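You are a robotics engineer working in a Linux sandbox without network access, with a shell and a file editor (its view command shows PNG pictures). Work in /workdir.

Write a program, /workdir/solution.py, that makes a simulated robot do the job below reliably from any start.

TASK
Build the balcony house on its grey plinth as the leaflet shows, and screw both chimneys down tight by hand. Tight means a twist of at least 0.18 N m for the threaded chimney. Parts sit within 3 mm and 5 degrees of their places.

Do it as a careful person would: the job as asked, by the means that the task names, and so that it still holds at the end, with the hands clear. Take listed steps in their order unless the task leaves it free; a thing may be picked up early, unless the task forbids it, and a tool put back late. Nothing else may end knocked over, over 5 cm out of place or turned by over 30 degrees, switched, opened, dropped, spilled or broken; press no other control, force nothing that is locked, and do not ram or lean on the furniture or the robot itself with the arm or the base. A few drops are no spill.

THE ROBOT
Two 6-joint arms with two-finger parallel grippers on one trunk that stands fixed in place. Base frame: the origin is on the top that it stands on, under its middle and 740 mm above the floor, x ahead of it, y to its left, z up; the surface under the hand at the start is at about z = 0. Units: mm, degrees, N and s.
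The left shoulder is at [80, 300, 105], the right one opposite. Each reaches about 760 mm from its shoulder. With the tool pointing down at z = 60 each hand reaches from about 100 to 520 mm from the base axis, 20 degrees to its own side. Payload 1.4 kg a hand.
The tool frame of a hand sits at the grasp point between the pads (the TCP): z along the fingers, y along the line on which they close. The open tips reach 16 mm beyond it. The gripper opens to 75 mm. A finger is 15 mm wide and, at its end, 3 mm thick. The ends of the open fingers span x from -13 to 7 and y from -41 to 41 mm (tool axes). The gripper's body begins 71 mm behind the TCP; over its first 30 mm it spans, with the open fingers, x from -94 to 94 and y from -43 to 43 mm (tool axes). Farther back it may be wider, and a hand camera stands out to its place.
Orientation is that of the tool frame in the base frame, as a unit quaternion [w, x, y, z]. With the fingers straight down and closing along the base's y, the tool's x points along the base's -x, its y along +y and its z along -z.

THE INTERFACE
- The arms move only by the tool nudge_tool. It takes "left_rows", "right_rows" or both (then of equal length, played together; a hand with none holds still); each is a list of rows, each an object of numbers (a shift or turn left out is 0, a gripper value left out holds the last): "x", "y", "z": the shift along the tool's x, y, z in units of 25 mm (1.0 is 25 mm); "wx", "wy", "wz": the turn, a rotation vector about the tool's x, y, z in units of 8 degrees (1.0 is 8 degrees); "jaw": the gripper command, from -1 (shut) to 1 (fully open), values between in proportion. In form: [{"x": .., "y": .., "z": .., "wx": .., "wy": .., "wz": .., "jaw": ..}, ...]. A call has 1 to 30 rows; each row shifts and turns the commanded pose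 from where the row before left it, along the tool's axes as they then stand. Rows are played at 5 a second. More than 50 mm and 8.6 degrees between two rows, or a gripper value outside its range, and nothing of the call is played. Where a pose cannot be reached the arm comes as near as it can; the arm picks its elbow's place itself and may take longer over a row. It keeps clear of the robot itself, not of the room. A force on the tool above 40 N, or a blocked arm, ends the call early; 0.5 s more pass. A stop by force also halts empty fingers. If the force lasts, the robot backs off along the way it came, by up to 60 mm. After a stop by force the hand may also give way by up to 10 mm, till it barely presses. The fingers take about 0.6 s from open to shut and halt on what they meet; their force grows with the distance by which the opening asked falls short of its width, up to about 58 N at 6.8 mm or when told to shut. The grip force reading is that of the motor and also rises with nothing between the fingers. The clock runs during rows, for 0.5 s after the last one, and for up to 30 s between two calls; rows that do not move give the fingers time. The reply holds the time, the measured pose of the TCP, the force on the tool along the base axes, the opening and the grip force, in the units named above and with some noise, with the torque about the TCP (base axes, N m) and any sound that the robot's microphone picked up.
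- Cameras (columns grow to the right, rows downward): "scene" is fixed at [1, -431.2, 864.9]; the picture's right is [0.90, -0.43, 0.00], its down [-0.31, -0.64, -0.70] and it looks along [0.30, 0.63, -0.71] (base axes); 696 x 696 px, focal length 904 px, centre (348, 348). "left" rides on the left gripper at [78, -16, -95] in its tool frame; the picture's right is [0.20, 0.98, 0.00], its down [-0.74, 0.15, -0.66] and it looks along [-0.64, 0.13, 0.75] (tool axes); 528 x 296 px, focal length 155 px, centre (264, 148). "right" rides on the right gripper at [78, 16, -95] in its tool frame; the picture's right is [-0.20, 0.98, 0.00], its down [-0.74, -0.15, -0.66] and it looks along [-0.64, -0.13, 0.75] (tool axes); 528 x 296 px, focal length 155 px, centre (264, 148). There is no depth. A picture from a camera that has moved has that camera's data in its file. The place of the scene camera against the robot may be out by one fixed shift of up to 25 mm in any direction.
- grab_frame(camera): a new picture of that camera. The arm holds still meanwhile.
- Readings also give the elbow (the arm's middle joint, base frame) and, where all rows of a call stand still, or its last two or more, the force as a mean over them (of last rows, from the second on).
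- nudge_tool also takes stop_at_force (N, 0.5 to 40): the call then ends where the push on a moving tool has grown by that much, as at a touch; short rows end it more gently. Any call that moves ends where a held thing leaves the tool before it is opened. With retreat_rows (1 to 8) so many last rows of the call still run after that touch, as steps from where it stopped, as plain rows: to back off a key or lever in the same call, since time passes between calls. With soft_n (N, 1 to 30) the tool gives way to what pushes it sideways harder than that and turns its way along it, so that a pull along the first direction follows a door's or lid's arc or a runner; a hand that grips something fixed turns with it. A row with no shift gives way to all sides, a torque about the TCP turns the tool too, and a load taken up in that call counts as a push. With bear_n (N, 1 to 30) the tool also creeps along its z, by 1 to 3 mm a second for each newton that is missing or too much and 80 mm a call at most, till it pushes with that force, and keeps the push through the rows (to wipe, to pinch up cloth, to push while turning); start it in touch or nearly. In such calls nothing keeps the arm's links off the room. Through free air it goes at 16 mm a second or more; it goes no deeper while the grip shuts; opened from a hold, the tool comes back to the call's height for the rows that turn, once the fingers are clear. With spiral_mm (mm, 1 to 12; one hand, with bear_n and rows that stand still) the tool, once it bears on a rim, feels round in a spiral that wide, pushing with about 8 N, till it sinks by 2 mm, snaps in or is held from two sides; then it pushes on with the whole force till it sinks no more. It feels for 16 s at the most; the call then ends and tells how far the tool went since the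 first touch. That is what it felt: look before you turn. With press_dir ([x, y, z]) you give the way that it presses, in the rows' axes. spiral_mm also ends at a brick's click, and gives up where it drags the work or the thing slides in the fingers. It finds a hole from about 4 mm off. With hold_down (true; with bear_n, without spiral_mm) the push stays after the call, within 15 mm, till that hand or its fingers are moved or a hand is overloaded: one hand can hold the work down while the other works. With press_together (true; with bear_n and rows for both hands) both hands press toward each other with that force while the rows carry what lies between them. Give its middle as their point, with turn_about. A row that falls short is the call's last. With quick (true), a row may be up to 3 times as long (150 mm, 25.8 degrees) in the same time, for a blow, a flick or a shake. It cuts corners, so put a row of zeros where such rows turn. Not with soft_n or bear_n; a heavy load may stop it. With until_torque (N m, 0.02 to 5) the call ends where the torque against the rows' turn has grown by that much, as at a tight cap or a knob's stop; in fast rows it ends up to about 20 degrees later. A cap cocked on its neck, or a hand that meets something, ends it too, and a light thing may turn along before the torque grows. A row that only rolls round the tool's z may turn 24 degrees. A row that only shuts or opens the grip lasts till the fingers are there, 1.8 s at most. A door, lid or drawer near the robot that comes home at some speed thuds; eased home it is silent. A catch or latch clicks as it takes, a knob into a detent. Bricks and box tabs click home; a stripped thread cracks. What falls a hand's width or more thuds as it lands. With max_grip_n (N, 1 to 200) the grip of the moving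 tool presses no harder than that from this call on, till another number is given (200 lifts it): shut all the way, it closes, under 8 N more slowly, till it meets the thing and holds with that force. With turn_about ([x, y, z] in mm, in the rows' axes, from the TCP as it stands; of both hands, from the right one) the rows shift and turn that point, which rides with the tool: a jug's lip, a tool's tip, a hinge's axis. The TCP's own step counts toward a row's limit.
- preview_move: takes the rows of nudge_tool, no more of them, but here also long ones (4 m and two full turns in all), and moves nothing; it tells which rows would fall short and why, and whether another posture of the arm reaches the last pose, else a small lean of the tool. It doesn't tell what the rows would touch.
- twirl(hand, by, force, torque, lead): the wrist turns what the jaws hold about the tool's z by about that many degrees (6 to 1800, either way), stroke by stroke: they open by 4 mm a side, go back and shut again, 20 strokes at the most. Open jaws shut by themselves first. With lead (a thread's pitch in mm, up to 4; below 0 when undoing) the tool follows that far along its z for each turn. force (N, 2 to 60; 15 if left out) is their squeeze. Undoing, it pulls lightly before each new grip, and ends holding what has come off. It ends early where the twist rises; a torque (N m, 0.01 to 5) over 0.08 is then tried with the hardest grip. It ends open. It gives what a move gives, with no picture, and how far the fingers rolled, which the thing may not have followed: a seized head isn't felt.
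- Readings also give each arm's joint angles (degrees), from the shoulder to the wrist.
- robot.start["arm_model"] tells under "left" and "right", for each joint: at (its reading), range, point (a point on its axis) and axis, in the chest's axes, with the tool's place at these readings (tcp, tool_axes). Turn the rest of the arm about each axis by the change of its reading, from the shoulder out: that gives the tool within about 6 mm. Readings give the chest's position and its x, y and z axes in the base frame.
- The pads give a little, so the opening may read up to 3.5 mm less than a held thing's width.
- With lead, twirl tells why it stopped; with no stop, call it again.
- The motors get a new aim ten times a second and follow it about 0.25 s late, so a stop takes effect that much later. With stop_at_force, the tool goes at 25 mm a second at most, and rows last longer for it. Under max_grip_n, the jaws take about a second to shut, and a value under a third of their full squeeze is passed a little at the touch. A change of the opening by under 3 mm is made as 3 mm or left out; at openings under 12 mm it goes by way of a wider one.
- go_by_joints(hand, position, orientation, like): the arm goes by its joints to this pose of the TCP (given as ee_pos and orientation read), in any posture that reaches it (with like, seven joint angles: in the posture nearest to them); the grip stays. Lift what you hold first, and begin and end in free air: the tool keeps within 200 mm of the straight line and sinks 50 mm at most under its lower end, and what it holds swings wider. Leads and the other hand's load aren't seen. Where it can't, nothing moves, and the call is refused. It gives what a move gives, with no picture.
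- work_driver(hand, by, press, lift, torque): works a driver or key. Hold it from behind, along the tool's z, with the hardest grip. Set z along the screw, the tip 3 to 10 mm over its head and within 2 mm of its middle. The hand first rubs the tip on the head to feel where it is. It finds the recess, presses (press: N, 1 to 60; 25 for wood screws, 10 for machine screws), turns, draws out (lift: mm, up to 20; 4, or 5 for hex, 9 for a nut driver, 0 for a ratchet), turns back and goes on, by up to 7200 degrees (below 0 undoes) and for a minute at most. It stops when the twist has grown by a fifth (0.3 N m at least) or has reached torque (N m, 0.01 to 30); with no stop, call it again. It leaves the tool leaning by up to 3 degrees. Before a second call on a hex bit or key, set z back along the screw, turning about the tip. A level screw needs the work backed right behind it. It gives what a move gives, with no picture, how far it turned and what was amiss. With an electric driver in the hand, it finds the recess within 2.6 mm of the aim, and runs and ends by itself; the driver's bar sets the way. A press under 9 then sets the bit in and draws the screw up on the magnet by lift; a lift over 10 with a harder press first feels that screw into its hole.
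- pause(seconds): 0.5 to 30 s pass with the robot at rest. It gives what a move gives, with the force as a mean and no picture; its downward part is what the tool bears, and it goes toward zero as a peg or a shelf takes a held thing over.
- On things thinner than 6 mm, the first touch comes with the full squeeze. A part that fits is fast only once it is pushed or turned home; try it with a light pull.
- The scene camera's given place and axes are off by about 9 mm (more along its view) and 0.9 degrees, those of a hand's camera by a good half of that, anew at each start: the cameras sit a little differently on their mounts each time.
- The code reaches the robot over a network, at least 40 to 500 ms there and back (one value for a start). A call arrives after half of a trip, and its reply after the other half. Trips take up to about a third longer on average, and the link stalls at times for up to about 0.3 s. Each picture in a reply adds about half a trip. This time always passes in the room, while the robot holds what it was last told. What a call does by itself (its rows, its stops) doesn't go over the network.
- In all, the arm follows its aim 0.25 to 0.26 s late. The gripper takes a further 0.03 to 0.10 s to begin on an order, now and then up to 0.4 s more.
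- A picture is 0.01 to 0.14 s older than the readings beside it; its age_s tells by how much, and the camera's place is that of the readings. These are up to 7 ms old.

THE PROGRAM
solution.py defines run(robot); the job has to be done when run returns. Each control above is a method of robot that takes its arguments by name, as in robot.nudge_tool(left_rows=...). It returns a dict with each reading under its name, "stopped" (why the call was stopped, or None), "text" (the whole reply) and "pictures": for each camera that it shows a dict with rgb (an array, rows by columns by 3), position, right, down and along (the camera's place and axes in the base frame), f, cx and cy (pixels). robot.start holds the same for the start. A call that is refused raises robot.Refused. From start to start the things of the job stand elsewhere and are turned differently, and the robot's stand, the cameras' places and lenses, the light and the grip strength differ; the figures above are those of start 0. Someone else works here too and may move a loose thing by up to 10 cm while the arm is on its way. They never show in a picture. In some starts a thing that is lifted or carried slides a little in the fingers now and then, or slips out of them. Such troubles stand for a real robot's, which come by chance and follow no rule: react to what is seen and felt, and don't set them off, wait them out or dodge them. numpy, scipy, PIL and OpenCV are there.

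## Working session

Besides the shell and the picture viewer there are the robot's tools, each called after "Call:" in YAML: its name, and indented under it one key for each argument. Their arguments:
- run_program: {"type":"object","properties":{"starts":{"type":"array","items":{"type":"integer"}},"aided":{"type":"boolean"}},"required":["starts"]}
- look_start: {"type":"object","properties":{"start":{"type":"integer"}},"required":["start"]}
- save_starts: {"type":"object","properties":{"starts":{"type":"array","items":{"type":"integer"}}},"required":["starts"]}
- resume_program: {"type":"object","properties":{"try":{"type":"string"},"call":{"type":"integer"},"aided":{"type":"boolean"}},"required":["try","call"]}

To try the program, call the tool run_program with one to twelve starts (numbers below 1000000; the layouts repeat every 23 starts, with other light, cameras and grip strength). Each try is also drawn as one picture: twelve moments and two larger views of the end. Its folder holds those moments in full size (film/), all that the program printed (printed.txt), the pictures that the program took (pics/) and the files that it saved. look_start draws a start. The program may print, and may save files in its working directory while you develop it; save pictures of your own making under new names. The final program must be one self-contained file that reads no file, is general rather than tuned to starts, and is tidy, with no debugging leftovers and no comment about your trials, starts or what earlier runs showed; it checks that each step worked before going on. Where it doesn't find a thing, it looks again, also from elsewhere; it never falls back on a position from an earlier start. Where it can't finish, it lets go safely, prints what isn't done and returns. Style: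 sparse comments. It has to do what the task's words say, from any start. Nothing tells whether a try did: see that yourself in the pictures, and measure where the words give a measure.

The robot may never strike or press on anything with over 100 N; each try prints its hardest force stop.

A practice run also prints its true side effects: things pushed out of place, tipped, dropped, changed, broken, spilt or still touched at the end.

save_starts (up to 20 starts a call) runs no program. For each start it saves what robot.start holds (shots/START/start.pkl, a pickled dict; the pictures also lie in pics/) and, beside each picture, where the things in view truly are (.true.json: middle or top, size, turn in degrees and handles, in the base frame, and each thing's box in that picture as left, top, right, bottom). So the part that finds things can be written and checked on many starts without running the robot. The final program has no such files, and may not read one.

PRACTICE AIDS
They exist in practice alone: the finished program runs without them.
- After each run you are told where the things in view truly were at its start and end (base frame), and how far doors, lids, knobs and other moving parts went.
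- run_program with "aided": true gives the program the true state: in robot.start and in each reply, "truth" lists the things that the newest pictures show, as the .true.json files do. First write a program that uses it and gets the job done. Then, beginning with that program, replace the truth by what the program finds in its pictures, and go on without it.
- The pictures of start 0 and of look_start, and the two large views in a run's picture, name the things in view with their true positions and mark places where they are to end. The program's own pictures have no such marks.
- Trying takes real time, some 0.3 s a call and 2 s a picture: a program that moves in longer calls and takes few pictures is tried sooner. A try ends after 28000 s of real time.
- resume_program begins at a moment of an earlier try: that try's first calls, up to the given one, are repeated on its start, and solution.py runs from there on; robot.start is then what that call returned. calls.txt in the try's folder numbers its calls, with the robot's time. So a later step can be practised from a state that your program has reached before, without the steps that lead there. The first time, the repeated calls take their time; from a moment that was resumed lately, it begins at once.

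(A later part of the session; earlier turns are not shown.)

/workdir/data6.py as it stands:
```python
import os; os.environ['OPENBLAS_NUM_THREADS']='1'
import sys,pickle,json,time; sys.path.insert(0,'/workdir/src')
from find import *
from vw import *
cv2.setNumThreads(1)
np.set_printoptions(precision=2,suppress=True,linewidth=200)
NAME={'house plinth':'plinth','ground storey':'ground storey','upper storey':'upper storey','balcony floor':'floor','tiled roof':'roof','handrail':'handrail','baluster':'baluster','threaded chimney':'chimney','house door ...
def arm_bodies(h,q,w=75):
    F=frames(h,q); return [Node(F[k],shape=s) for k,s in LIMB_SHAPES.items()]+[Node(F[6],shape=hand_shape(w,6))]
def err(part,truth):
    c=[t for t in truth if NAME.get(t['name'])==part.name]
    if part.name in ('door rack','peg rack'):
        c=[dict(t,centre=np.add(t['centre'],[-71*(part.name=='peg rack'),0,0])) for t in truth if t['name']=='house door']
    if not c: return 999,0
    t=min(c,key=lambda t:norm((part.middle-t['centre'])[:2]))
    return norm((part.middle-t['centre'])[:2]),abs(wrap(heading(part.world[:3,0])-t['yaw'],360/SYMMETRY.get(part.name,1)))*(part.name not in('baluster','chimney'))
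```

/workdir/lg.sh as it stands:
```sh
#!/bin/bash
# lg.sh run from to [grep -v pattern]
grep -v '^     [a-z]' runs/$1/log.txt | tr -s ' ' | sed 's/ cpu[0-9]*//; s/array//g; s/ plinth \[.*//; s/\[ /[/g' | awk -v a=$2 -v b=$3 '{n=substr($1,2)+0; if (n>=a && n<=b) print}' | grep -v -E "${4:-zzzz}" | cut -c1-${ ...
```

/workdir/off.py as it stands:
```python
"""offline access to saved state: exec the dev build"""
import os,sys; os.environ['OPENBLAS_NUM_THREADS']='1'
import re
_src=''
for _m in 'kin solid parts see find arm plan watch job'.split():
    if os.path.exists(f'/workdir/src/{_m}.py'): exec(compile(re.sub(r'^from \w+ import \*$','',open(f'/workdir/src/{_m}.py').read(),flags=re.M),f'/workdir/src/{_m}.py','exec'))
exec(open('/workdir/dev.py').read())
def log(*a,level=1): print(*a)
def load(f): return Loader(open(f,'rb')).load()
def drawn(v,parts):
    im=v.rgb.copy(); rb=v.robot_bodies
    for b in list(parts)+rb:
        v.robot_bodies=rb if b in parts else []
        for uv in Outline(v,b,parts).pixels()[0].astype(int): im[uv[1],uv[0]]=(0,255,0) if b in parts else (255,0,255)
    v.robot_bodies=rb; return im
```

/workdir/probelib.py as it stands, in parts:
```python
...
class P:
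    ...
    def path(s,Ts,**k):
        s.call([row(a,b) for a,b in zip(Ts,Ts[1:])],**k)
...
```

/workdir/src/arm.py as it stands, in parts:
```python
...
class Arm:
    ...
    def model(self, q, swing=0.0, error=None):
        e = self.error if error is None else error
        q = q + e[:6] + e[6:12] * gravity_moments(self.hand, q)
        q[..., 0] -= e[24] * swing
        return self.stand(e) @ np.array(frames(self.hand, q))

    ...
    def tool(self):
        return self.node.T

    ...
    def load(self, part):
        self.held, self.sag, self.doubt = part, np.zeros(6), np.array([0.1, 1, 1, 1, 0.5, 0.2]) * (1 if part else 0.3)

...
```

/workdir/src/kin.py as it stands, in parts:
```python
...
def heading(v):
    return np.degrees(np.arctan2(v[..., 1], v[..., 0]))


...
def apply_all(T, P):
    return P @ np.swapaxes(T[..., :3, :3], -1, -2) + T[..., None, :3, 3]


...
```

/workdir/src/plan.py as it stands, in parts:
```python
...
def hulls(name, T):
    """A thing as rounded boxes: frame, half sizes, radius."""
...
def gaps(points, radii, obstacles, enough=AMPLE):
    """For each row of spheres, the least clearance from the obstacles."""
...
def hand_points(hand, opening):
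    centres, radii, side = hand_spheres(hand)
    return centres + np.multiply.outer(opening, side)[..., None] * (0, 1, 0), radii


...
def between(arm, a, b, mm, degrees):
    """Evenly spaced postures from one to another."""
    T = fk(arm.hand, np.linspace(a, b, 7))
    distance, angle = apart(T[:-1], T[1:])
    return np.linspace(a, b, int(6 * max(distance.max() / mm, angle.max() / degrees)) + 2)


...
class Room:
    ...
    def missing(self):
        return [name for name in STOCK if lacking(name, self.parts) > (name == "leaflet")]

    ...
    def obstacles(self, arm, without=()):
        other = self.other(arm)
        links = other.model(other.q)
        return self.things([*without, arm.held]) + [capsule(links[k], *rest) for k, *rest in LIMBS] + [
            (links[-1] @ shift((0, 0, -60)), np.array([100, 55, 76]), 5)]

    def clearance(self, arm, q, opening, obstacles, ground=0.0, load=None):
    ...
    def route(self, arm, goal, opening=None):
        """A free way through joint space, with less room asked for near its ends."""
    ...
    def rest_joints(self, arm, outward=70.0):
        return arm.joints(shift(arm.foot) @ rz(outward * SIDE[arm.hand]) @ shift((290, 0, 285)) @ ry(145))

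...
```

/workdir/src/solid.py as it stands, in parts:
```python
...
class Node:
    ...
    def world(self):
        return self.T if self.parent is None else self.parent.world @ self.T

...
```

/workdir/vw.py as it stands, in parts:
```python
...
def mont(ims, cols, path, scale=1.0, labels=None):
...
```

```bash
cd /workdir && W=230 ./lg.sh 018_start8 725 1010 'lower|at grasp|shut |TRUE' | head -70
```

```text
[728 988s] stroke 1338.66 22.9 [0.06 -0.01 0.06 0.06] [-0.58 -0.38 0.57]
[732 997s] STOPPED stopped in row 12 (left hand): the torque grew by the amount asked; the commanded pose is now the measured one
[734 998s] stroke 1427.66 22.9 [0.06 -0.01 0.06 0.06 -0.09 0.15] [-0.52 1.27 1.04]
[744 1009s] stroke 1449.46 22.9 [-0.01 0.06 0.06 -0.09 0.15 0.23 0.3 0.36] [0.22 1.34 -0.64]
[748 1011s] house [-0.74 1.74 0.12 -0.04 -0.08 -0.05] [0.75] [([0.82, 145.7 ]), ([0.74, 930.71])]
[748 1011s] gauge chimney [-0.02 -0.06 0.53 0.15 0.05 -2.6 ] 0.64 [(0.62, 0.7), (0.64, 0.5), (0.32, 4.8)] [0.35 0.76 129.73]
[748 1011s] LEG chimney right [222.3 90.6] pinch [0. 0. 20.] lean 42.0 [1. 29.02 0. 0. ]
[751 1027s] HEARD right hand out of reach, approached as far as the arm can: row 16 (row 16: the arm would meet the other arm; short by 17.0 mm and 2.0 degrees)
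[751 1027s] SETBACK the right arm was stopped on its way
[751 1027s] vs truth han 86,-151,-1/33 | roo 75,-119,-0/32 | chi -6,-1,0/22 | flo 79,-131,0/33 | bal 94,-112,-0 | chi 52,-127,0/10 | pli 80,-134,0/32 | upp 75,-119,-0/32 | bal 73,-82,-0 | bal 114,-142,-0 | bal 52,-52,-0 | shu 94,-
[763 1053s] house [-165.76 12.75 0.37 -0.09 -0.36 -33.38] [0.12 0.13 0.13 0.11 0.12 0.13 0.13 0.15 0.12 0.16 0.13 0.33 0.2 ] [([0. , 110.82]), ([0.07, 564.72]), ([0.06, 566.8 ])]
[763 1053s] SETBACK the house is not to be seen in its place
[763 1053s] vs truth han 86,-151,-1/33 | roo 75,-119,-0/32 | chi -6,-1,0/22 | flo 79,-131,0/33 | bal 94,-112,-0 | chi 52,-127,0/10 | pli 80,-134,0/32 | upp 75,-119,-0/32 | bal 73,-82,-0 | bal 114,-142,-0 | bal 52,-52,-0 | shu 94,-
[769 1075s] house [-159.21 5.83 0.61 -0.18 -0.11 -32.21] [0.09 0.08 0.08 0.09 0.1 0.07 0.1 0.16 0.67] [([0.65, 207.28]), ([0.65, 330.18]), ([0.81, 101.1 ])]
[769 1075s] LEG chimney right [301. 100.56] pinch [0. 0. 20.] lean 49.0 [1. 30.41 0. 0. ]
[773 1101s] HEARD right hand out of reach, approached as far as the arm can: row 16 (row 16: the arm would meet the other arm; short by 20.0 mm and 2.0 degrees)
[773 1101s] SETBACK the right arm was stopped on its way
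[773 1101s] vs truth han -6,-0,-0/1 | roo -6,1,-0/-0 | chi -6,-1,0/22 | flo -6,0,0/1 | bal -6,0,0 | chi -6,1,0/-22 | pli -6,1,1/-0 | upp -6,1,-0/-0 | bal -7,0,-0 | bal -6,0,0 | bal -6,0,-0 | shu -6,1,0/-0 | shu -6,1,0/-0 | doo -6,
[775 1103s] HEARD left hand out of reach, approached as far as the arm can: row 2 (row 2: the arm would meet the other arm; short by 8.0 mm and 0.0 degrees)
[777 1104s] HEARD right hand out of reach, approached as far as the arm can: row 1 (row 1: the arm would meet the other arm; short by 9.0 mm and 0.0 degrees)
[785 1129s] house [-0.29 -0.56 0.41 -0.08 0. 0.24] [0.68 0.68 0.68 0.68] [([0.65, 395.92]), ([0.59, 373.62]), ([0.72, 990.37])]
[785 1129s] LEG chimney right [260.39 113.66] pinch [0. 0. 20.] lean 49.0 [1. 30.05 0. 0. ]
[788 1149s] HEARD right hand out of reach, approached as far as the arm can: row 17 (row 17: the arm would meet the other arm; short by 13.0 mm and 1.0 degrees)
[788 1149s] SETBACK the right arm was stopped on its way
[788 1149s] vs truth han -6,-0,0/1 | roo -6,1,0/0 | chi -6,-1,0/22 | flo -6,0,1/1 | bal -6,0,0 | chi -6,2,1/-22 | pli -7,1,1/-0 | upp -6,1,0/-0 | bal -7,0,0 | bal -6,0,1 | bal -7,0,0 | shu -6,1,1/-0 | shu -6,1,0/-0 | doo -7,1,-0/-
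[800 1175s] house [0.07 0.57 -0.3 -0.02 0.02 0.06] [0.63 0.64 0.63 0.63] [([0.63, 717.47]), ([0.59, 601.82]), ([0.76, 221.14])]
[800 1175s] LEG chimney right [309.76 111.83] pinch [0. 0. 20.] lean 49.0 [1. 30.73 0. 0. ]
[803 1194s] HEARD right hand out of reach, approached as far as the arm can: row 16 (row 16: the arm would meet the other arm; short by 14.0 mm and 2.0 degrees)
[803 1194s] SETBACK the right arm was stopped on its way
[803 1194s] vs truth han -5,-0,-0/1 | roo -5,1,0/0 | chi -6,-1,0/22 | flo -6,0,0/1 | bal -6,0,0 | chi -6,1,0/-22 | pli -6,1,1/-0 | upp -6,1,0/0 | bal -7,0,0 | bal -5,0,0 | bal -6,0,-0 | shu -5,1,0/0 | shu -6,1,0/0 | doo -6,1,-1/0 
[814 1216s] house [-0.88 -0.63 -0.45 -0.12 0.19 -0.02] [0.64 0.64 0.64 0.64] [([0.63, 412.62]), ([0.61, 615.83]), ([0.71, 277.36])]
[814 1216s] LEG chimney right [278.03 -32.11] pinch [0. 0. 20.] lean 49.0 [1. 30.21 0. 0. ]
[817 1236s] HEARD right hand out of reach, approached as far as the arm can: row 16 (row 16: the arm would meet the other arm; short by 14.0 mm and 2.0 degrees)
[817 1236s] SETBACK the right arm was stopped on its way
[817 1236s] vs truth han -6,0,-1/1 | roo -6,1,-0/0 | chi -6,-1,0/22 | flo -6,1,-0/1 | bal -6,1,-0 | chi -6,2,0/-22 | pli -6,1,0/-0 | upp -6,1,-0/-0 | bal -7,1,-0 | bal -6,1,-0 | bal -7,1,-0 | shu -6,1,-0/0 | shu -6,1,-0/0 | doo -6
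[828 1258s] house [0.61 0.6 0.38 0.3 -0.1 -0.13] [0.7 0.7 0.7 0.7] [([0.77, 270.34]), ([0.65, 455.42]), ([0.7 , 605.33])]
[828 1258s] LEG chimney right [272.63 116.15] pinch [0. 0. 20.] lean 49.0 [1. 31.38 0. 0. ]
[831 1275s] HEARD right hand out of reach, approached as far as the arm can: row 16 (row 16: the arm would meet the other arm; short by 23.0 mm and 2.0 degrees)
[831 1275s] SETBACK the right arm was stopped on its way
[831 1275s] vs truth han -6,-0,-0/1 | roo -6,1,0/0 | chi -6,-1,0/22 | flo -6,0,0/1 | bal -6,0,-0 | chi -6,1,0/-22 | pli -6,1,1/-0 | upp -6,1,0/-0 | bal -7,0,-0 | bal -6,0,0 | bal -7,0,-0 | shu -6,1,0/-0 | shu -6,1,0/-0 | doo -6,1,
[833 1277s] HEARD left hand out of reach, approached as far as the arm can: row 1 (row 1: the arm would meet the other arm; short by 4.0 mm and 0.0 degrees)
[835 1279s] HEARD right hand out of reach, approached as far as the arm can: row 1 (row 1: the arm would meet the other arm; short by 8.0 mm and 0.0 degrees)
[843 1301s] house [-0. -0.15 0. 0.11 0.06 -0.09] [0.64 0.64 0.64 0.64] [([0.62, 472.34]), ([0.64, 425.72]), ([0.78, 71.04])]
[843 1301s] LEG chimney right [285.81 -26.68] pinch [0. 0. 20.] lean 42.0 [1. 31.8 0. 0. ]
[846 1321s] HEARD right hand out of reach, approached as far as the arm can: row 17 (row 17: the arm would meet the other arm; short by 16.0 mm and 2.0 degrees)
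[846 1321s] SETBACK the right arm was stopped on its way
[846 1321s] vs truth han -6,-1,1/1 | roo -6,-0,0/1 | chi -6,-1,0/22 | flo -6,-1,0/1 | bal -7,-1,-0 | chi -7,-0,1/-22 | pli -7,-0,1/-0 | upp -7,-0,0/1 | bal -6,-1,-0 | bal -6,-1,-0 | bal -7,-1,-0 | shu -6,1,0/1 | shu -7,-0,0/1 | do
[858 1348s] house [-0.43 -0.13 -0.28 -0.08 -0.21 0.11] [0.66 0.66 0.66 0.66] [([0.7 , 292.92]), ([0.62, 411.18]), ([0.7 , 179.48])]
[858 1348s] LEG chimney right [263.71 83.54] pinch [0. 0. 20.] lean 49.0 [1. 30.62 0. 0. ]
[861 1366s] HEARD right hand out of reach, approached as far as the arm can: row 16 (row 16: the arm would meet the other arm; short by 15.0 mm and 2.0 degrees)
[861 1366s] SETBACK the right arm was stopped on its way
[861 1366s] vs truth han -6,-0,0/1 | roo -6,1,-0/1 | chi -6,-1,0/22 | flo -7,0,-0/1 | bal -5,-36,-0 | chi -7,1,0/-22 | pli -7,1,0/-0 | upp -7,1,-0/1 | bal -6,-0,-0 | bal -6,-0,-0 | bal -7,0,-1 | shu -6,2,0/1 | shu -7,1,-0/1 | doo 
[873 1391s] house [0.65 -0.13 -0.23 -0.18 0.1 0.11] [0.67 0.68 0.68 0.67] [([0.62, 408.94]), ([0.7 , 458.48]), ([0.7 , 236.32])]
[873 1391s] LEG chimney right [279.47 -60.4 ] pinch [0. 0. 20.] lean 42.0 [1. 29.32 0. 0. ]
[876 1411s] HEARD right hand out of reach, approached as far as the arm can: row 16 (row 16: the arm would meet the other arm; short by 15.0 mm and 2.0 degrees)
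[876 1411s] SETBACK the right arm was stopped on its way
[876 1411s] vs truth han 13,-28,0/16 | roo 15,-12,-1/16 | chi -6,-1,0/22 | flo 14,-18,-0/16 | bal 10,-63,-0 | chi 3,-11,-0/-7 | pli 15,-19,0/15 | upp 15,-12,-1/16 | bal 8,-27,-1 | bal 11,-99,-0 | bal 6,9,-1 | shu 23,-16,-1/16 | sh
[887 1434s] house [-21.79 -20.12 0.5 -0.25 0.07 -15.03] [0.18 0.28 0.27 0.21 0.65] [([0.65, 731.71]), ([0.64, 580.74]), ([0.72, 66.39])]
[887 1434s] LEG chimney right [164.34 -19.54] pinch [0. 0. 20.] lean 49.0 [1. 30.18 0. 0. ]
[890 1456s] HEARD right hand out of reach, approached as far as the arm can: row 16 (row 16: the arm would meet the other arm; short by 10.0 mm and 1.0 degrees)
[890 1456s] SETBACK the right arm was stopped on its way
[890 1456s] vs truth han -7,0,1/1 | roo -6,1,-0/1 | chi -6,-1,0/22 | flo -7,2,0/1 | bal -7,1,0 | chi -6,2,0/-22 | pli -6,1,1/-0 | upp -6,1,-0/1 | bal -7,1,0 | bal -7,1,0 | bal -8,1,-0 | shu -6,2,0/1 | shu -6,2,0/1 | doo -6,2,-1/0 
[902 1482s] house [-0.04 0.27 -0.19 0.23 -0.03 -0.24] [0.68 0.68 0.68 0.68] [([0.71, 520.09]), ([0.67, 270.97]), ([0.67, 518.46])]
[902 1482s] LEG chimney right [293.73 62.69] pinch [0. 0. 20.] lean 49.0 [1. 31.3 0. 0. ]
[906 1504s] HEARD right hand out of reach, approached as far as the arm can: row 16 (row 16: the arm would meet the other arm; short by 11.0 mm and 1.0 degrees)
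[906 1504s] SETBACK the right arm was stopped on its way
[906 1504s] vs truth han -7,1,0/1 | roo -6,1,-0/1 | chi -6,-1,0/22 | flo -7,2,-0/1 | bal -7,2,-0 | chi -7,2,0/-22 | pli -6,2,0/-0 | upp -7,1,-0/1 | bal -7,2,-0 | bal -7,1,-0 | bal -7,1,-0 | shu -7,2,0/1 | shu -6,2,-0/1 | doo -6,2,
[918 1534s] house [2.69 0.8 0.7 -0.16 0.11 0.86] [0.64 0.64 0.64 0.24] [([0.11, 389.13]), ([0.17, 427.54]), ([0.18, 19.1 ])]
[918 1534s] LEG chimney right [252.84 -76.37] pinch [0. 0. 20.] lean 42.0 [2. 35.26 0. 0. ]
[921 1554s] HEARD right hand out of reach, approached as far as the arm can: row 16 (row 16: the arm would meet the other arm; short by 9.0 mm and 1.0 degrees)
```

```bash
cd /workdir && cat mv.py; python mv.py 018_start8 744 756; ls runs/018_start8 | tr '\n' ' ' | cut -c1-200; ls runs/018_start8/pics | wc -l; sed -n '745,756p' runs/018_start8/calls.txt | cut -c1-200; grep -n "chi" runs/018_start8/log.txt | grep -v "vs truth" | head -5 | cut -c1-200; python -c "
import json
for t in json.load(open('shots/8/pics/000_scene.true.json')):
    print(t['name'], t.get('centre'), t.get('yaw'))
" | tr '\n' ';'
```

```text
import sys,pickle,numpy as np; sys.path.insert(0,'src')
from kin import *
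np.set_printoptions(precision=2,suppress=True,linewidth=220)
M=pickle.load(open(f'runs/{sys.argv[1]}/moves.pkl','rb')); a,b=int(sys.argv[2]),int(sys.argv[3]); last={}
for n,h,rows,w,q,aim,sag,f,held in M:
    if a<=n<=b and h in last: print(n,rows,'ask',w-last[h][0],'daim',aim-last[h][1],'got',q-last[h][0],'lead',aim-q-sag,'mm',(fk(h,q)-fk(h,w))[:3,3].round(1))
    last[h]=q,aim
744 1 ask [0. 0. 0. 0. 0. 0.] daim [ 0.56  0.26 -0.31  0.    1.57  1.25] got [ 0.11 -0.09  0.13 -0.14  0.18  0.13] lead [-0.11  0.09 -0.13  0.14 -0.18 -0.13] mm [-0.1 -0.2  0.1]
745 1 ask [-0.11  0.09 -0.13  0.14 -0.18 -0.13] daim [0. 0. 0. 0. 0. 0.] got [ 0.03 -0.    0.13  0.04  0.03 -0.08] lead [-0.14  0.09 -0.26  0.1  -0.21 -0.05] mm [-0.5 -0.1 -0.9]
746 2 ask [-0.03  2.31 -9.72  7.41 -0.02 -0.02] daim [ -0.04   2.7  -10.05   7.73  -0.03  -0.05] got [-0.02  2.26 -8.94  6.57  0.28 -0.05] lead [-0.16  0.53 -1.37  1.26 -0.52 -0.05] mm [ 1.1  0.4 -2.6]
749 15 ask [-88.28  11.07 -26.43  30.66 -28.68 -22.22] daim [-88.37  11.04 -25.85  30.01 -28.54 -22.6 ] got [-89.43   9.69 -24.74  30.05 -29.05 -23.03] lead [ 0.91  1.86 -2.28  1.02 -0.01  0.39] mm [-6.7 -2.3 -1.6]
750 47 ask [148.09  63.49 -43.68 -26.28 -13.93 -12.63] daim [148.85  64.14 -43.1  -27.44 -13.54 -13.25] got [ 96.32  40.06 -25.36 -18.63  -9.78  -8.33] lead [ 52.01  23.92 -18.9   -8.07  -4.53  -4.72] mm [ 362.1 -341.7   86.9]
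751 47 ask [ 51.77  23.44 -18.32  -7.65  -4.15  -4.3 ] daim [0. 0. 0. 0. 0. 0.] got [ 50.47  21.09 -14.84  -9.8   -4.57  -3.84] lead [ 1.54  2.83 -4.06  1.73  0.04 -0.88] mm [11.7 -3.6  6.2]
752 1 ask [ 1.15  1.38 -1.7   0.6   0.37  0.81] daim [0. 0. 0. 0. 0. 0.] got [-0.01  0.02 -0.01 -0.   -0.01 -0.01] lead [ 0.59  1.53 -1.88  0.91 -0.09  0.21] mm [-6.7 -2.2 -1.6]
753 4 ask [  0.26   9.05 -23.15  13.75   0.15   0.21] daim [  0.11   7.99 -21.85  13.27   0.37   0.34] got [ -0.25   7.49 -20.88  12.79  -0.13  -0.07] lead [ 0.95  2.04 -2.85  1.38  0.41  0.62] mm [-3.2 -3.  -1.8]
754 1 ask [ 1.3   2.35 -3.48  2.15  0.42 -0.46] daim [-1.44 -2.93  4.51 -2.09  0.04  0.91] got [ 0.03 -0.11  0.47 -0.39 -0.02 -0.05] lead [ 0.07  0.   -0.02  0.03  0.1   0.08] mm [11.4 -3.4  5.1]
755 4 ask [ -0.12   7.78 -25.99  18.28  -0.08  -0.09] daim [ -0.25   7.3  -26.54  18.66  -0.22  -0.26] got [ -0.23   4.11 -19.07  14.41  -0.23  -0.24] lead [ 0.05  3.18 -7.49  4.29  0.1   0.07] mm [ 0.8 -0.   3.2]
756 41 ask [-147.6   -64.65   58.12   14.72   13.85   11.99] daim [-147.89  -68.32   66.18   10.84   14.12   12.34] got [-95.   -59.72  42.76  10.89  12.12  10.18] lead [-52.83  -5.41  15.93   4.24   2.11   2.22] mm [217.8 179.8  70.3]
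calls.txt ck_0.pkl ck_129.pkl ck_145.pkl ck_187.pkl ck_221.pkl ck_258.pkl ck_276.pkl ck_312.pkl ck_341.pkl ck_377.pkl ck_407.pkl ck_431.pkl ck_460.pkl ck_493.pkl ck_527.pkl ck_561.pkl ck_642.pkl ck_67
576
745 1010.4 s nudge_tool
746 1011.4 s nudge_tool
747 1011.5 s grab_frame
748 1011.7 s grab_frame
749 1016.0 s nudge_tool
750 1022.6 s nudge_tool
751 1026.6 s nudge_tool
752 1027.4 s nudge_tool
753 1028.8 s nudge_tool
754 1029.6 s nudge_tool
755 1031.2 s nudge_tool
756 1037.9 s nudge_tool
46:     reading chimney [array([0.85, 0.85])]
47:     hunt chimney [288. 145.  15.] 2 0.85
48:     hunt chimney [513. 229.  15.] 2 0
49:     hunt chimney [513. 229.  15.] 2 0
50:     hunt chimney [513. 190.  15.] 2 0Traceback (most recent call last):
  File "<string>", line 4, in <module>
    print(t['name'], t.get('centre'), t.get('yaw'))
          ~^^^^^^^^
TypeError: string indices must be integers, not 'str'
```

```bash
cd /workdir && cat > /tmp/a.py <<'E'
exec(open('off.py').read())
j=load('runs/018_start8/ck_748.pkl')
for p in j.parts:
    if p.parent is None: print(p.name,p.middle,heading(p.world[:,0]))
for a in j.arms: print(a.hand,a.q,a.tool[:3,3], j.rest_joints(a))
M=pickle.load(open('runs/018_start8/moves.pkl','rb'))
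for n,h,rows,w,q,aim,sag,f,held in M:
    if 746<=n<=751: print(n,h,rows,q,f)
j0=load('runs/018_start8/ck_67.pkl') if os.path.exists('runs/018_start8/ck_67.pkl') else None
E
python /tmp/a.py; ls runs/018_start8/pics | grep -E "^0*(1[0-9][0-9])" | tail -3; ls runs/018_start8/film; grep -n "LEG chimney\|refind chim\|moved" runs/018_start8/log.txt | head -5 | cut -c1-200; cat runs/018_start8/printed.txt | head -5
```

```text
peg rack [356.95  -4.48   6.65] 90.40711806365724
chimney [130.77 308.25  15.4 ] 6.797198520715012
plinth [394.79 212.47 106.4 ] -55.14245401673953
leaflet [629.09 168.08 130.63] -89.77516970583095
door rack [426.71  32.45   8.95] 90.52169153822663
left [ 18.83 -19.44 103.08  43.28 118.69  17.54] [384.19 262.68 263.06] [-69.43  -8.59  76.93  73.65  90.04  -4.73]
right [-68.49  -9.58  79.29  74.79  90.62   3.97] [ 162.15 -569.86  284.28] [-69.57  -9.08  78.6   75.09  89.87   3.49]
746 left 2 [ 18.85 -19.67 103.36  43.   118.72  17.5 ] [-0.8  0.4 -1.7]
749 left 15 [-70.58  -9.98  78.63  73.05  89.66  -5.53] [-0.3 -1.1 -0.6]
750 right 47 [27.83 30.47 53.92 56.16 80.84 -4.36] [-0.3 -0.1 -1. ]
751 right 47 [78.3  51.56 39.09 46.36 76.27 -8.2 ] [0.2 2.4 0.8]
196_left.png
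197_scene.json
197_scene.png
00_0s.png
01_264s.png
02_515s.png
03_635s.png
04_701s.png
05_775s.png
06_816s.png
07_940s.png
08_1053s.png
09_1217s.png
10_1391s.png
11_1570s.png
505:[561 757s cpu109] LEG chimney left final pinch [ 0.  0. 20.] lean 42.0 [ 0.   13.55  0.    0.  ]
506:[563 764s cpu110] refind chimney [ 0.61 -0.76 -0.23 -0.02 -0.02 -0.67] [0.84 0.81] [ 0.85  0.89 60.87]
507:[565 765s cpu110] refind chimney [-0.3  -0.06  0.05  0.01  0.   -0.16] [0.69] [ 0.7   0.83 64.55]
591:[748 1011s cpu120] LEG chimney right [222.3  90.6] pinch [ 0.  0. 20.] lean 42.0 [ 1.   29.02  0.    0.  ]
600:[769 1075s cpu139] LEG chimney right [301.   100.56] pinch [ 0.  0. 20.] lean 49.0 [ 1.   30.41  0.    0.  ]
Setback: the right arm was stopped on its way
Setback: the house is not to be seen in its place
Setback: the right arm was stopped on its way
Setback: the right arm was stopped on its way
Setback: the right arm was stopped on its way
```

```bash
cd /workdir && ls runs/018_start8/pics | grep png | tr '\n' ' ' | cut -c1-60; grep -c grab_frame runs/018_start8/calls.txt; awk '$1<=748' runs/018_start8/calls.txt | grep -c grab_frame;  awk '$1<=763' runs/018_start8/calls.txt | grep -c grab_frame; sed -n '756,766p' runs/018_start8/calls.txt; cat vw.py | head -30
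```

```text
000_left.png 000_right.png 000_scene.png 001_scene.png 010_s
285
248
251
756 1037.9 s nudge_tool
757 1040.7 s nudge_tool
758 1047.3 s nudge_tool
759 1048.8 s nudge_tool
760 1048.8 s grab_frame
761 1052.9 s nudge_tool
762 1053.0 s grab_frame
763 1053.2 s grab_frame
764 1069.0 s nudge_tool
765 1069.1 s grab_frame
766 1069.2 s grab_frame
import cv2, numpy as np
def mont(ims, cols, path, scale=1.0, labels=None):
    ims=[cv2.resize(np.ascontiguousarray(i),None,fx=scale,fy=scale,interpolation=cv2.INTER_CUBIC if scale>1 else cv2.INTER_AREA) if scale!=1 else i.copy() for i in ims]
    h=max(i.shape[0] for i in ims); w=max(i.shape[1] for i in ims)
    rows=(len(ims)+cols-1)//cols
    M=np.zeros((rows*h,cols*w,3),np.uint8)
    for k,i in enumerate(ims):
        i=np.ascontiguousarray(i)
        if labels: cv2.putText(i,str(labels[k]),(3,14),0,0.5,(255,255,0),1)
        M[k//cols*h:k//cols*h+i.shape[0],k%cols*w:k%cols*w+i.shape[1]]=i
    cv2.imwrite(path,M[...,::-1])
def overlay(view, outlines, k=3, pad=12, size=None, gamma=0.8, dots=True):
    uv=[o.pixels()[0] for o in outlines if o.view is view and len(o.points)]
    if not uv: uv=[np.array([[0,0],view.size],float)]
    uv=np.concatenate(uv); lo=uv.min(0)-pad; hi=uv.max(0)+pad
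    if size: k=min(size[0]/(hi-lo)[0],size[1]/(hi-lo)[1],9); c=(lo+hi)/2; lo=c-np.array(size)/k/2; wh=size
    else: wh=tuple(((hi-lo)*k).astype(int))
    M=np.array([[k,0,(0.5-lo[0])*k-0.5],[0,k,(0.5-lo[1])*k-0.5]])
    im=(255*(cv2.warpAffine(view.rgb,M,wh,flags=cv2.INTER_CUBIC)/255)**gamma).astype(np.uint8)
    if dots:
        for p in (uv-lo)*k-0.5: cv2.circle(im,(int(p[0]*8),int(p[1]*8)),7,(0,255,0),-1,cv2.LINE_AA,3)
    return im
```

```bash
cd /workdir && python -c "
from vw import *
r='runs/018_start8/'
ims=[cv2.imread(r+f)[...,::-1] for f in ('film/07_940s.png','film/08_1053s.png','film/11_1570s.png')]
print([i.shape for i in ims]); mont(ims,3,'v/a.jpg',0.7)
"; ls runs/018_start8/*.jpg | tail -5
```

```text
[(400, 640, 3), (400, 640, 3), (400, 640, 3)]
runs/018_start8/s_0642_gaugechimney.jpg
runs/018_start8/s_0671_gaugechimney.jpg
runs/018_start8/s_0676_gaugechimney.jpg
runs/018_start8/s_0708_gaugechimney.jpg
runs/018_start8/s_0748_gaugechimney.jpg
```

View /workdir/v/a.jpg

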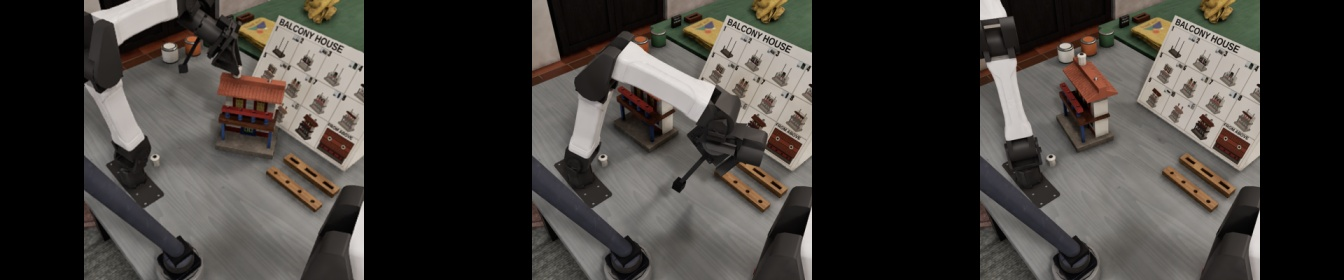

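```bash
cd /workdir && cat > /tmp/a.py <<'E'
exec(open('off.py').read())
j=load('runs/018_start8/ck_748.pkl')
L,R=j.arms
house=[h for p in j.house() for h in hulls(p.name,p.world)]
def near(arm,q):
    links=arm.model(q); P,r=hand_points(arm.hand,arm.width)
    P=apply_all(links[-1],P)
    return gaps(P,r,house,200).round(0), links[-1][:,2,3].round(0)
q=np.linspace(L.q,j.rest_joints(L),31); print(*near(L,q),sep='\n')
q=np.linspace(R.q,R.q+[148.09,63.49,-43.68,-26.28,-13.93,-12.63],48)[28:]; print(*near(R,q),sep='\n')
print(R.error, L.error)
M=pickle.load(open('runs/018_start8/moves.pkl','rb'))
for n,h,rows,w,q,aim,sag,f,held in M:
    if 868<=n<=877: print(n,h,rows,q,w,sag)
E
python /tmp/a.py; grep -n "calibrated\|reviewed" runs/018_start8/log.txt | cut -c1-200; W=600 ./lg.sh 018_start8 751 751
```

```text
[ 13.  14.  14.  21.  29.  40.  51.  62.  73.  84.  90.  97. 105. 113. 122. 131. 140. 149. 158. 168. 177. 187. 196. 200. 200. 200. 200. 200. 200. 200. 200.]
[263. 264. 264. 265. 266. 266. 267. 268. 268. 269. 269. 270. 271. 271. 272. 273. 274. 274. 275. 276. 277. 277. 278. 279. 280. 281. 281. 282. 283. 284. 285.]
[200. 186. 157. 127.  97.  67.  37.  15.  16.  13. -11. -10.  -6.  -6.  -2.  20.  38.  64.  91. 121.]
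[221. 216. 211. 206. 201. 196. 190. 185. 179. 173. 167. 161. 155. 148. 142. 135. 128. 122. 115. 108.]
[ 1.02  0.5  -0.16 -0.38  1.82 -2.71 -0.    0.04  0.07  0.36  1.04 -0.   -2.14 -6.12  1.   -0.19  0.05  0.05  0.52  0.84  0.94  0.03 -1.    0.01  0.15] [-0.2   0.16 -0.13  2.65  1.02  4.5   0.    0.02  0.04  0.24  1.16  0.   -6.39  3.96 -6.25  0.23  0.19  0.16  6.39 -0.45 -4.63 -0.16 -1.    0.    0.16]
868 left 15 [ -81.57    1.71  102.03   81.75   46.43 -106.89] [ -81.96    1.66  101.33   81.91   46.32 -107.49] [ 0.24 -0.42  0.49 -0.16  0.35 -0.16]
870 left 31 [ 45.65 -18.5  121.81  78.47 150.99 -53.95] [ 46.01 -17.97 122.88  78.38 151.28 -53.06] [ 0.17 -0.42  0.38 -0.14  0.32 -0.28]
871 left 31 [ 45.62 -18.56 122.14  78.01 150.95 -53.99] [ 46.01 -17.97 122.88  78.38 151.28 -53.06] [ 0.17 -0.42  0.38 -0.14  0.32 -0.28]
874 left 25 [-68.84  -8.04  77.02  74.33  90.3   -4.5 ] [-69.23  -8.59  76.93  73.65  90.04  -4.73] [ 0.24 -0.31  0.5  -0.07  0.38 -0.11]
875 right 47 [28.67 32.59 50.16 57.57 81.51 -4.13] [79.6  53.91 35.6  48.52 76.69 -8.66] [-0.34  0.2  -0.51  0.51 -0.17 -0.13]
876 right 47 [78.48 54.46 33.81 49.77 76.58 -8.62] [79.6  53.91 35.6  48.52 76.69 -8.66] [-0.34  0.2  -0.51  0.51 -0.17 -0.13]
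877 left 1 [-68.84  -8.04  77.02  74.33  90.3   -4.5 ] [-69.23  -8.59  76.93  73.65  90.04  -4.73] [ 0.17 -0.41  0.49 -0.19  0.34 -0.15]
92:[43 74s cpu16] reviewed 15 16 ['door rack', 'ground storey']
178:[129 295s cpu61] calibrated 24 [    0.81 13431.28] [] rms [0.14 0.25 0.18 0.07 0.03 0.03]
[751 1027s] HEARD right hand out of reach, approached as far as the arm can: row 16 (row 16: the arm would meet the other arm; short by 17.0 mm and 2.0 degrees)
[751 1027s] SETBACK the right arm was stopped on its way
[751 1027s] vs truth han 86,-151,-1/33 | roo 75,-119,-0/32 | chi -6,-1,0/22 | flo 79,-131,0/33 | bal 94,-112,-0 | chi 52,-127,0/10 | pli 80,-134,0/32 | upp 75,-119,-0/32 | bal 73,-82,-0 | bal 114,-142,-0 | bal 52,-52,-0 | shu 94,-122,-1/32 | shu 59,-73,-1/32 | doo 78,-127,-1/32 | gro 75,-119,0/32
```

```bash
cd /workdir && cat > /tmp/a.py <<'E'
exec(open('off.py').read())
j=load('runs/018_start8/ck_748.pkl')
L,R=j.arms
L.q=j.rest_joints(L)
goal=R.q+[148.09,63.49,-43.68,-26.28,-13.93,-12.63]
ob=j.obstacles(R); print(j.unknown_height, j.missing())
q=between(R,R.q,goal,14,6)
print(j.clearance(R,q,75,ob,j.unknown_height).round(0)[70:])
print(j.clearance(R,q,36,ob,j.unknown_height).round(0)[70:])
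print(len(j.route(R,goal,36)))
E
python /tmp/a.py
```

```text
62.0 []
[ 12.  12.  12.  12.  12.  12.  12.  12.  12.  12.  12.  12.  12.  12.  12.  12.  12.  12.  12.   1. -12.  -9. -11.  -9.  -7.  -6.  -4.  -7.  -7.  -6.  -2.   4.  12.  12.  12.  12.  12.  12.  12.   8.  -6. -21. -35.]
[ 12.  12.  12.  12.  12.  12.  12.  12.  12.  12.  12.  12.  12.  12.  12.   9.   9.  10.  -2.  -5.  -5.  -3.  -1.   1.   1.  -2.  -1.  -1.   2.   6.  11.  12.  12.  12.  12.  12.  12.  12.  12.  12.  12.  -2. -16.]
47
```

```bash
cd /workdir && python - <<'E'
import json,numpy as np
for s in range(23):
    d=json.load(open(f'shots/{s}/pics/000_scene.true.json'))
    L=[v for v in d.values() if isinstance(v,list)][0]
    out=[]
    for t in L:
        c=np.array(t['centre']); 
        if t['name'] in ('house plinth','ground storey','upper storey','balcony floor','tiled roof','handrail','baluster','threaded chimney'):
            r=min(np.hypot(c[0]-60,abs(c[1])-300),np.hypot(c[0]+12,c[1])-30)
            if r<150: out.append(f"{t['name'].split()[-1] if 'storey' not in t['name'] else t['name'][:3]}({c[0]:.0f},{c[1]:.0f})")
    print(s,' '.join(out))
E
cat dry.py | head -60
```

```text
0 
1 gro(114,-7)
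2 
3 
4 
5 
6 
7 
8 chimney(137,309)
9 chimney(146,224)
10 
11 
12 
13 gro(142,91) chimney(160,-216)
14 
15 gro(114,-45) baluster(167,-341) chimney(188,-258)
16 chimney(163,-286)
17 
18 
19 
20 
21 handrail(169,228)
22 gro(89,445)
import os; os.environ['OPENBLAS_NUM_THREADS']='1'
import sys,pickle,json,time; sys.path.insert(0,'/workdir/src')
import plan
from plan import *
from lay import things
from data6 import NAME
np.set_printoptions(precision=1,suppress=True,linewidth=200)
NOTES=[]
plan.log=lambda *a,**k: NOTES.append(a[0])
OVER=24
class Fake:
    def __init__(s,st): s.start=pickle.load(open(f'/workdir/shots/{st}/start.pkl','rb'))
def room(st):
    R=Room(Fake(st)); R.rows=0; R.tt=0; R.hs=[]; R.paths=[]
    for t in things(st):
        n=NAME.get(t['name'])
        if not n: continue
        T=shift([*t['centre'][:2],RACK_FLOOR*(n in PANELS)])@rz(t['yaw'])
        if n=='baluster' and t['centre'][2]<12: T=shift([*t['centre'][:2],0])@rz(t['yaw'])@rests(n)[1]@shift([0,0,-20])
        R.parts.append(Part(n,T,RACK_FLOOR*(n in PANELS)))
        if n=='door':
            R.parts+= [Part('door rack',shift([*t['centre'][:2],0])@rz(-90)),Part('peg rack',shift([t['centre'][0]-71,t['centre'][1],0])@rz(-90))]
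    pl=R.named('plinth')[0]; R.parts.append(Part('leaflet',shift([max([630]+[apply(p.world,p.shape.corners)[:,0].max()+105 for p in R.parts if abs(p.middle[1]-pl.middle[1])<230]),pl.middle[1],0])@rz(-90)))
    P=np.concatenate([apply(p.world,p.shape.corners) for p in R.loose()+[pl]]); R.strip=np.array([[40,P[:,1].min()],[455,P[:,1].max()]])
    R.missing=lambda: []
    for a in R.arms: a.q=R.rest_joints(a)
    return R
def draw(R,label=''):
    k=0.3; im=np.zeros((int(800*k),int(1650*k),3),np.uint8)+30
    px=lambda p:(int((800-p[1])*k*8),int((720-p[0])*k*8))
    for s in (300,-300): cv2.circle(im,px((60,s)),int(40*k*8),(70,70,70),1,16,3)
    for p in R.parts:
        P=np.array([px(q) for q in apply(p.world,p.shape.corners)]); cv2.polylines(im,[cv2.convexHull(P)],True,(255,80,80) if p.upset else (255,255,255) if p.name!='plinth' else (255,255,0),1,16,3)
    cv2.putText(im,label,(5,15),0,0.45,(0,255,0))
    return im
def go(R,arm,p):
    arm.q=p[-1]; arm.node.T=arm.model(arm.q)[-1]; R.rows+=len(p)
def move(R,leg,rise):
    a=leg.arm; o=R.arms[a is R.arms[0]]; p=leg.part
    if abs(o.q-R.rest_joints(o)).max()>5: go(R,o,R.route(o,R.rest_joints(o)))
    go(R,a,R.route(a,a.joints(backed(p.world@leg.take,TABLE_RISE)),opening_for(leg.width)))
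    l0=np.degrees(np.arccos(-(p.world@leg.take)[2,2]))
    go(R,a,[a.joints(raised(p.world@leg.take,CARRY_HEIGHT))])
    a.held=p; p.parent=a.node; p.T=inv(leg.grasp); a.width=leg.width
    NOTES.clear(); t=time.time(); path=R.low_route(a,backed(leg.place@leg.twin@leg.grasp,rise if leg.final else CARRY_HEIGHT)); R.tt=max(R.tt,time.time()-t)
    R.hs+=list(bottom(p.name,a.model(path)[-1]@p.T)); go(R,a,path)
    if not leg.final: go(R,a,[a.joints(backed(leg.place@leg.twin@leg.grasp,TABLE_RISE))])
    a.held=None; p.parent=None; p.T=leg.rest; p.base=0.0; a.width=opening_for(leg.width)
    lean=np.degrees(np.arccos(-(leg.place@leg.twin@leg.grasp)[2,2]))
    return f"{p.name[:3].upper() if leg.final else p.name[:3]}{a.hand[0]}"+(f"(w{leg.width:.0f} {l0:.0f}>{lean:.0f} up{np.round(leg.rest[2,:3]).astype(int)})" if R.dbg[3] else f"{lean:.0f}")+f"{'F'*int(leg.width<9)}{'T%d'%R.dbg[2] if R.dbg[2] else ''}"+(f"[{R.dbg[0]}]" if R.dbg[0]>3 else '')+'^'*len(NOTES)
def site(R,out):
    pl=R.named('plinth')[0]
    if not R.handy(pl,6):
        d=R.plan_drag(pl); R.reserved=[h for T in d.path for h in hulls('plinth',T)[:1]]+[capsule(np.eye(4),d.path[-1][:3,3],d.arm.foot,45)]
        while True:
            b=[p for p in R.loose() if p.name not in('door','shutter') and sweep_gaps(d.path[None,1:],p)[0]<8]
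            if not b: break
            out.append(move(R,R.next_leg(b[0]),0))
        out.append(f"DRAG{apart(d.path[0],d.path[-1])[0]:.0f}/{apart(d.path[0],d.path[-1])[1]:.0f}"); pl.T=d.path[-1]; R.reserved=R.reserved[-2:]
def do(R,s,out,p=None):
```

```bash
cd /workdir && W=200 ./lg.sh 018_start1 95 190 'lower|at grasp|shut |TRUE|vs truth|house' | head -24; grep -h "HEARD" runs/01[5-8]*/log.txt | sed 's/.*HEARD //; s/[0-9.]\+/N/g' | sort | uniq -c | sort -rn | cut -c1-220
```

```text
[97 204s] refind upper storey [0.08 0.17 0.05 0.02 -0.03 -0.02] [0.77] [0.84 0.76 210.86]
[106 212s] hold upper storey [1.35 -0.05 -1.03 0.09 -0.27 -0.17] [4.] [([0.82, 193.99])]
[108 218s] hold upper storey [1.33 -0.1 -0.83 0.06 -0.45 -0.3 ] [3.84] [([0.78, 200.35])]
[115 224s] refind upper storey [-0.2 0.09 0.22 0.01 -0.02 -0.26] [0.86 0.82] [0.86 0.9 181.18]
[117 229s] refind
[119 230s] refind
[125 240s] dragged [-2.9 0.25 -0.2 0.3 0.24 1.94] 9.0
[129 243s] LEG ground storey left [194.65 -52.87] pinch [-42. 1.65 54. ] lean 7.0 [1. 31.26 0. 0. ]
[134 259s] refind ground storey [-0.42 0.13 -0.19 0.13 0.01 0.06] [0.85 0.82] [0.86 0.84 104.24]
[136 260s] refind ground storey [-0.13 -0.17 0.01 0.02 0.04 -0.06] [0.78] [0.78 0.94 151.54]
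[142 264s] hold ground storey [0.1 0.02 0.37 0.14 0.05 0.09] [3.65] [([0.81, 153.44])]
[144 270s] hold ground storey [0.04 0.04 0.11 0.09 -0.09 0.09] [3.77] [([0.83, 152.39])]
[151 276s] refind ground storey [1.66 -1.63 0.1 -0.01 0.01 -0.1 ] [0.83 0.8 ] [0.84 0.99 111.76]
[151 276s] LEG ground storey right final pinch [54. 1.65 52. ] lean 56.0 [0. 16.36 0. 0. ]
[154 287s] refind ground storey [-1.6 2.47 -0.21 -0.01 0.05 0.14] [0.85 0.84] [0.88 0.96 111.72]
[158 289s] refind ground storey [-0.73 0.59 -0.14 0.08 0.05 0.07] [0.88] [0.88 0.86 94.76]
[160 291s] HEARD right hand out of reach, approached as far as the arm can: row 2 (row 2: the arm would meet the robot's body; short by 7.0 mm and 0.0 degrees)
[160 291s] SETBACK the ground storey could not be reached
[177 320s] sighted ground storey 0.8 [194.94 -53.22 34.83] [0. -0. 1.]
[186 342s] located ground storey 0.72 [194.95 -53.24 34.76] [0. -0. 1.] 0.0 [0.77 0.78 1122.53]
[186 342s] searched [196.07 -53.44 25. ] []
[186 342s] LEG ground storey right final pinch [54. 1.65 52. ] lean 56.0 [0. 16.77 0. 0. ]
[188 354s] refind ground storey [-0.3 0.56 0.07 0.2 0.15 -0.01] [0.87 0.81] [0.85 0.98 93.8 ]
[190 356s] refind ground storey [-0.48 0.07 -0.07 0.06 0.01 0. ] [0.88] [0.89 0.84 94.25]
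    360 stops so far: N, the hardest at N N
     14 right hand out of reach, approached as far as the arm can: row N (row N: the arm would meet the robot's body; short by N mm and N degrees)
     14 right hand out of reach, approached as far as the arm can: row N (row N: the arm would meet the other arm; short by N mm and N degrees)
     11 right hand out of reach, approached as far as the arm can: row N (row N: joint N at its end (N is at the shoulder); short by N mm and N degrees)
     11 left hand out of reach, approached as far as the arm can: row N (row N: joint N at its end (N is at the shoulder); short by N mm and N degrees)
     11 heard: thud
      3 the left forearm leant on something, up to N N
      2 left hand out of reach, approached as far as the arm can: row N (row N: the arm would meet the robot's body; short by N mm and N degrees)
      2 left hand out of reach, approached as far as the arm can: row N (row N: the arm would meet the other arm; short by N mm and N degrees)
      1 left hand out of reach, approached as far as the arm can: row N (row N: the arm can't take that pose from this posture; short by N mm and N degrees)
      1 heard: thud, thud, thud
```

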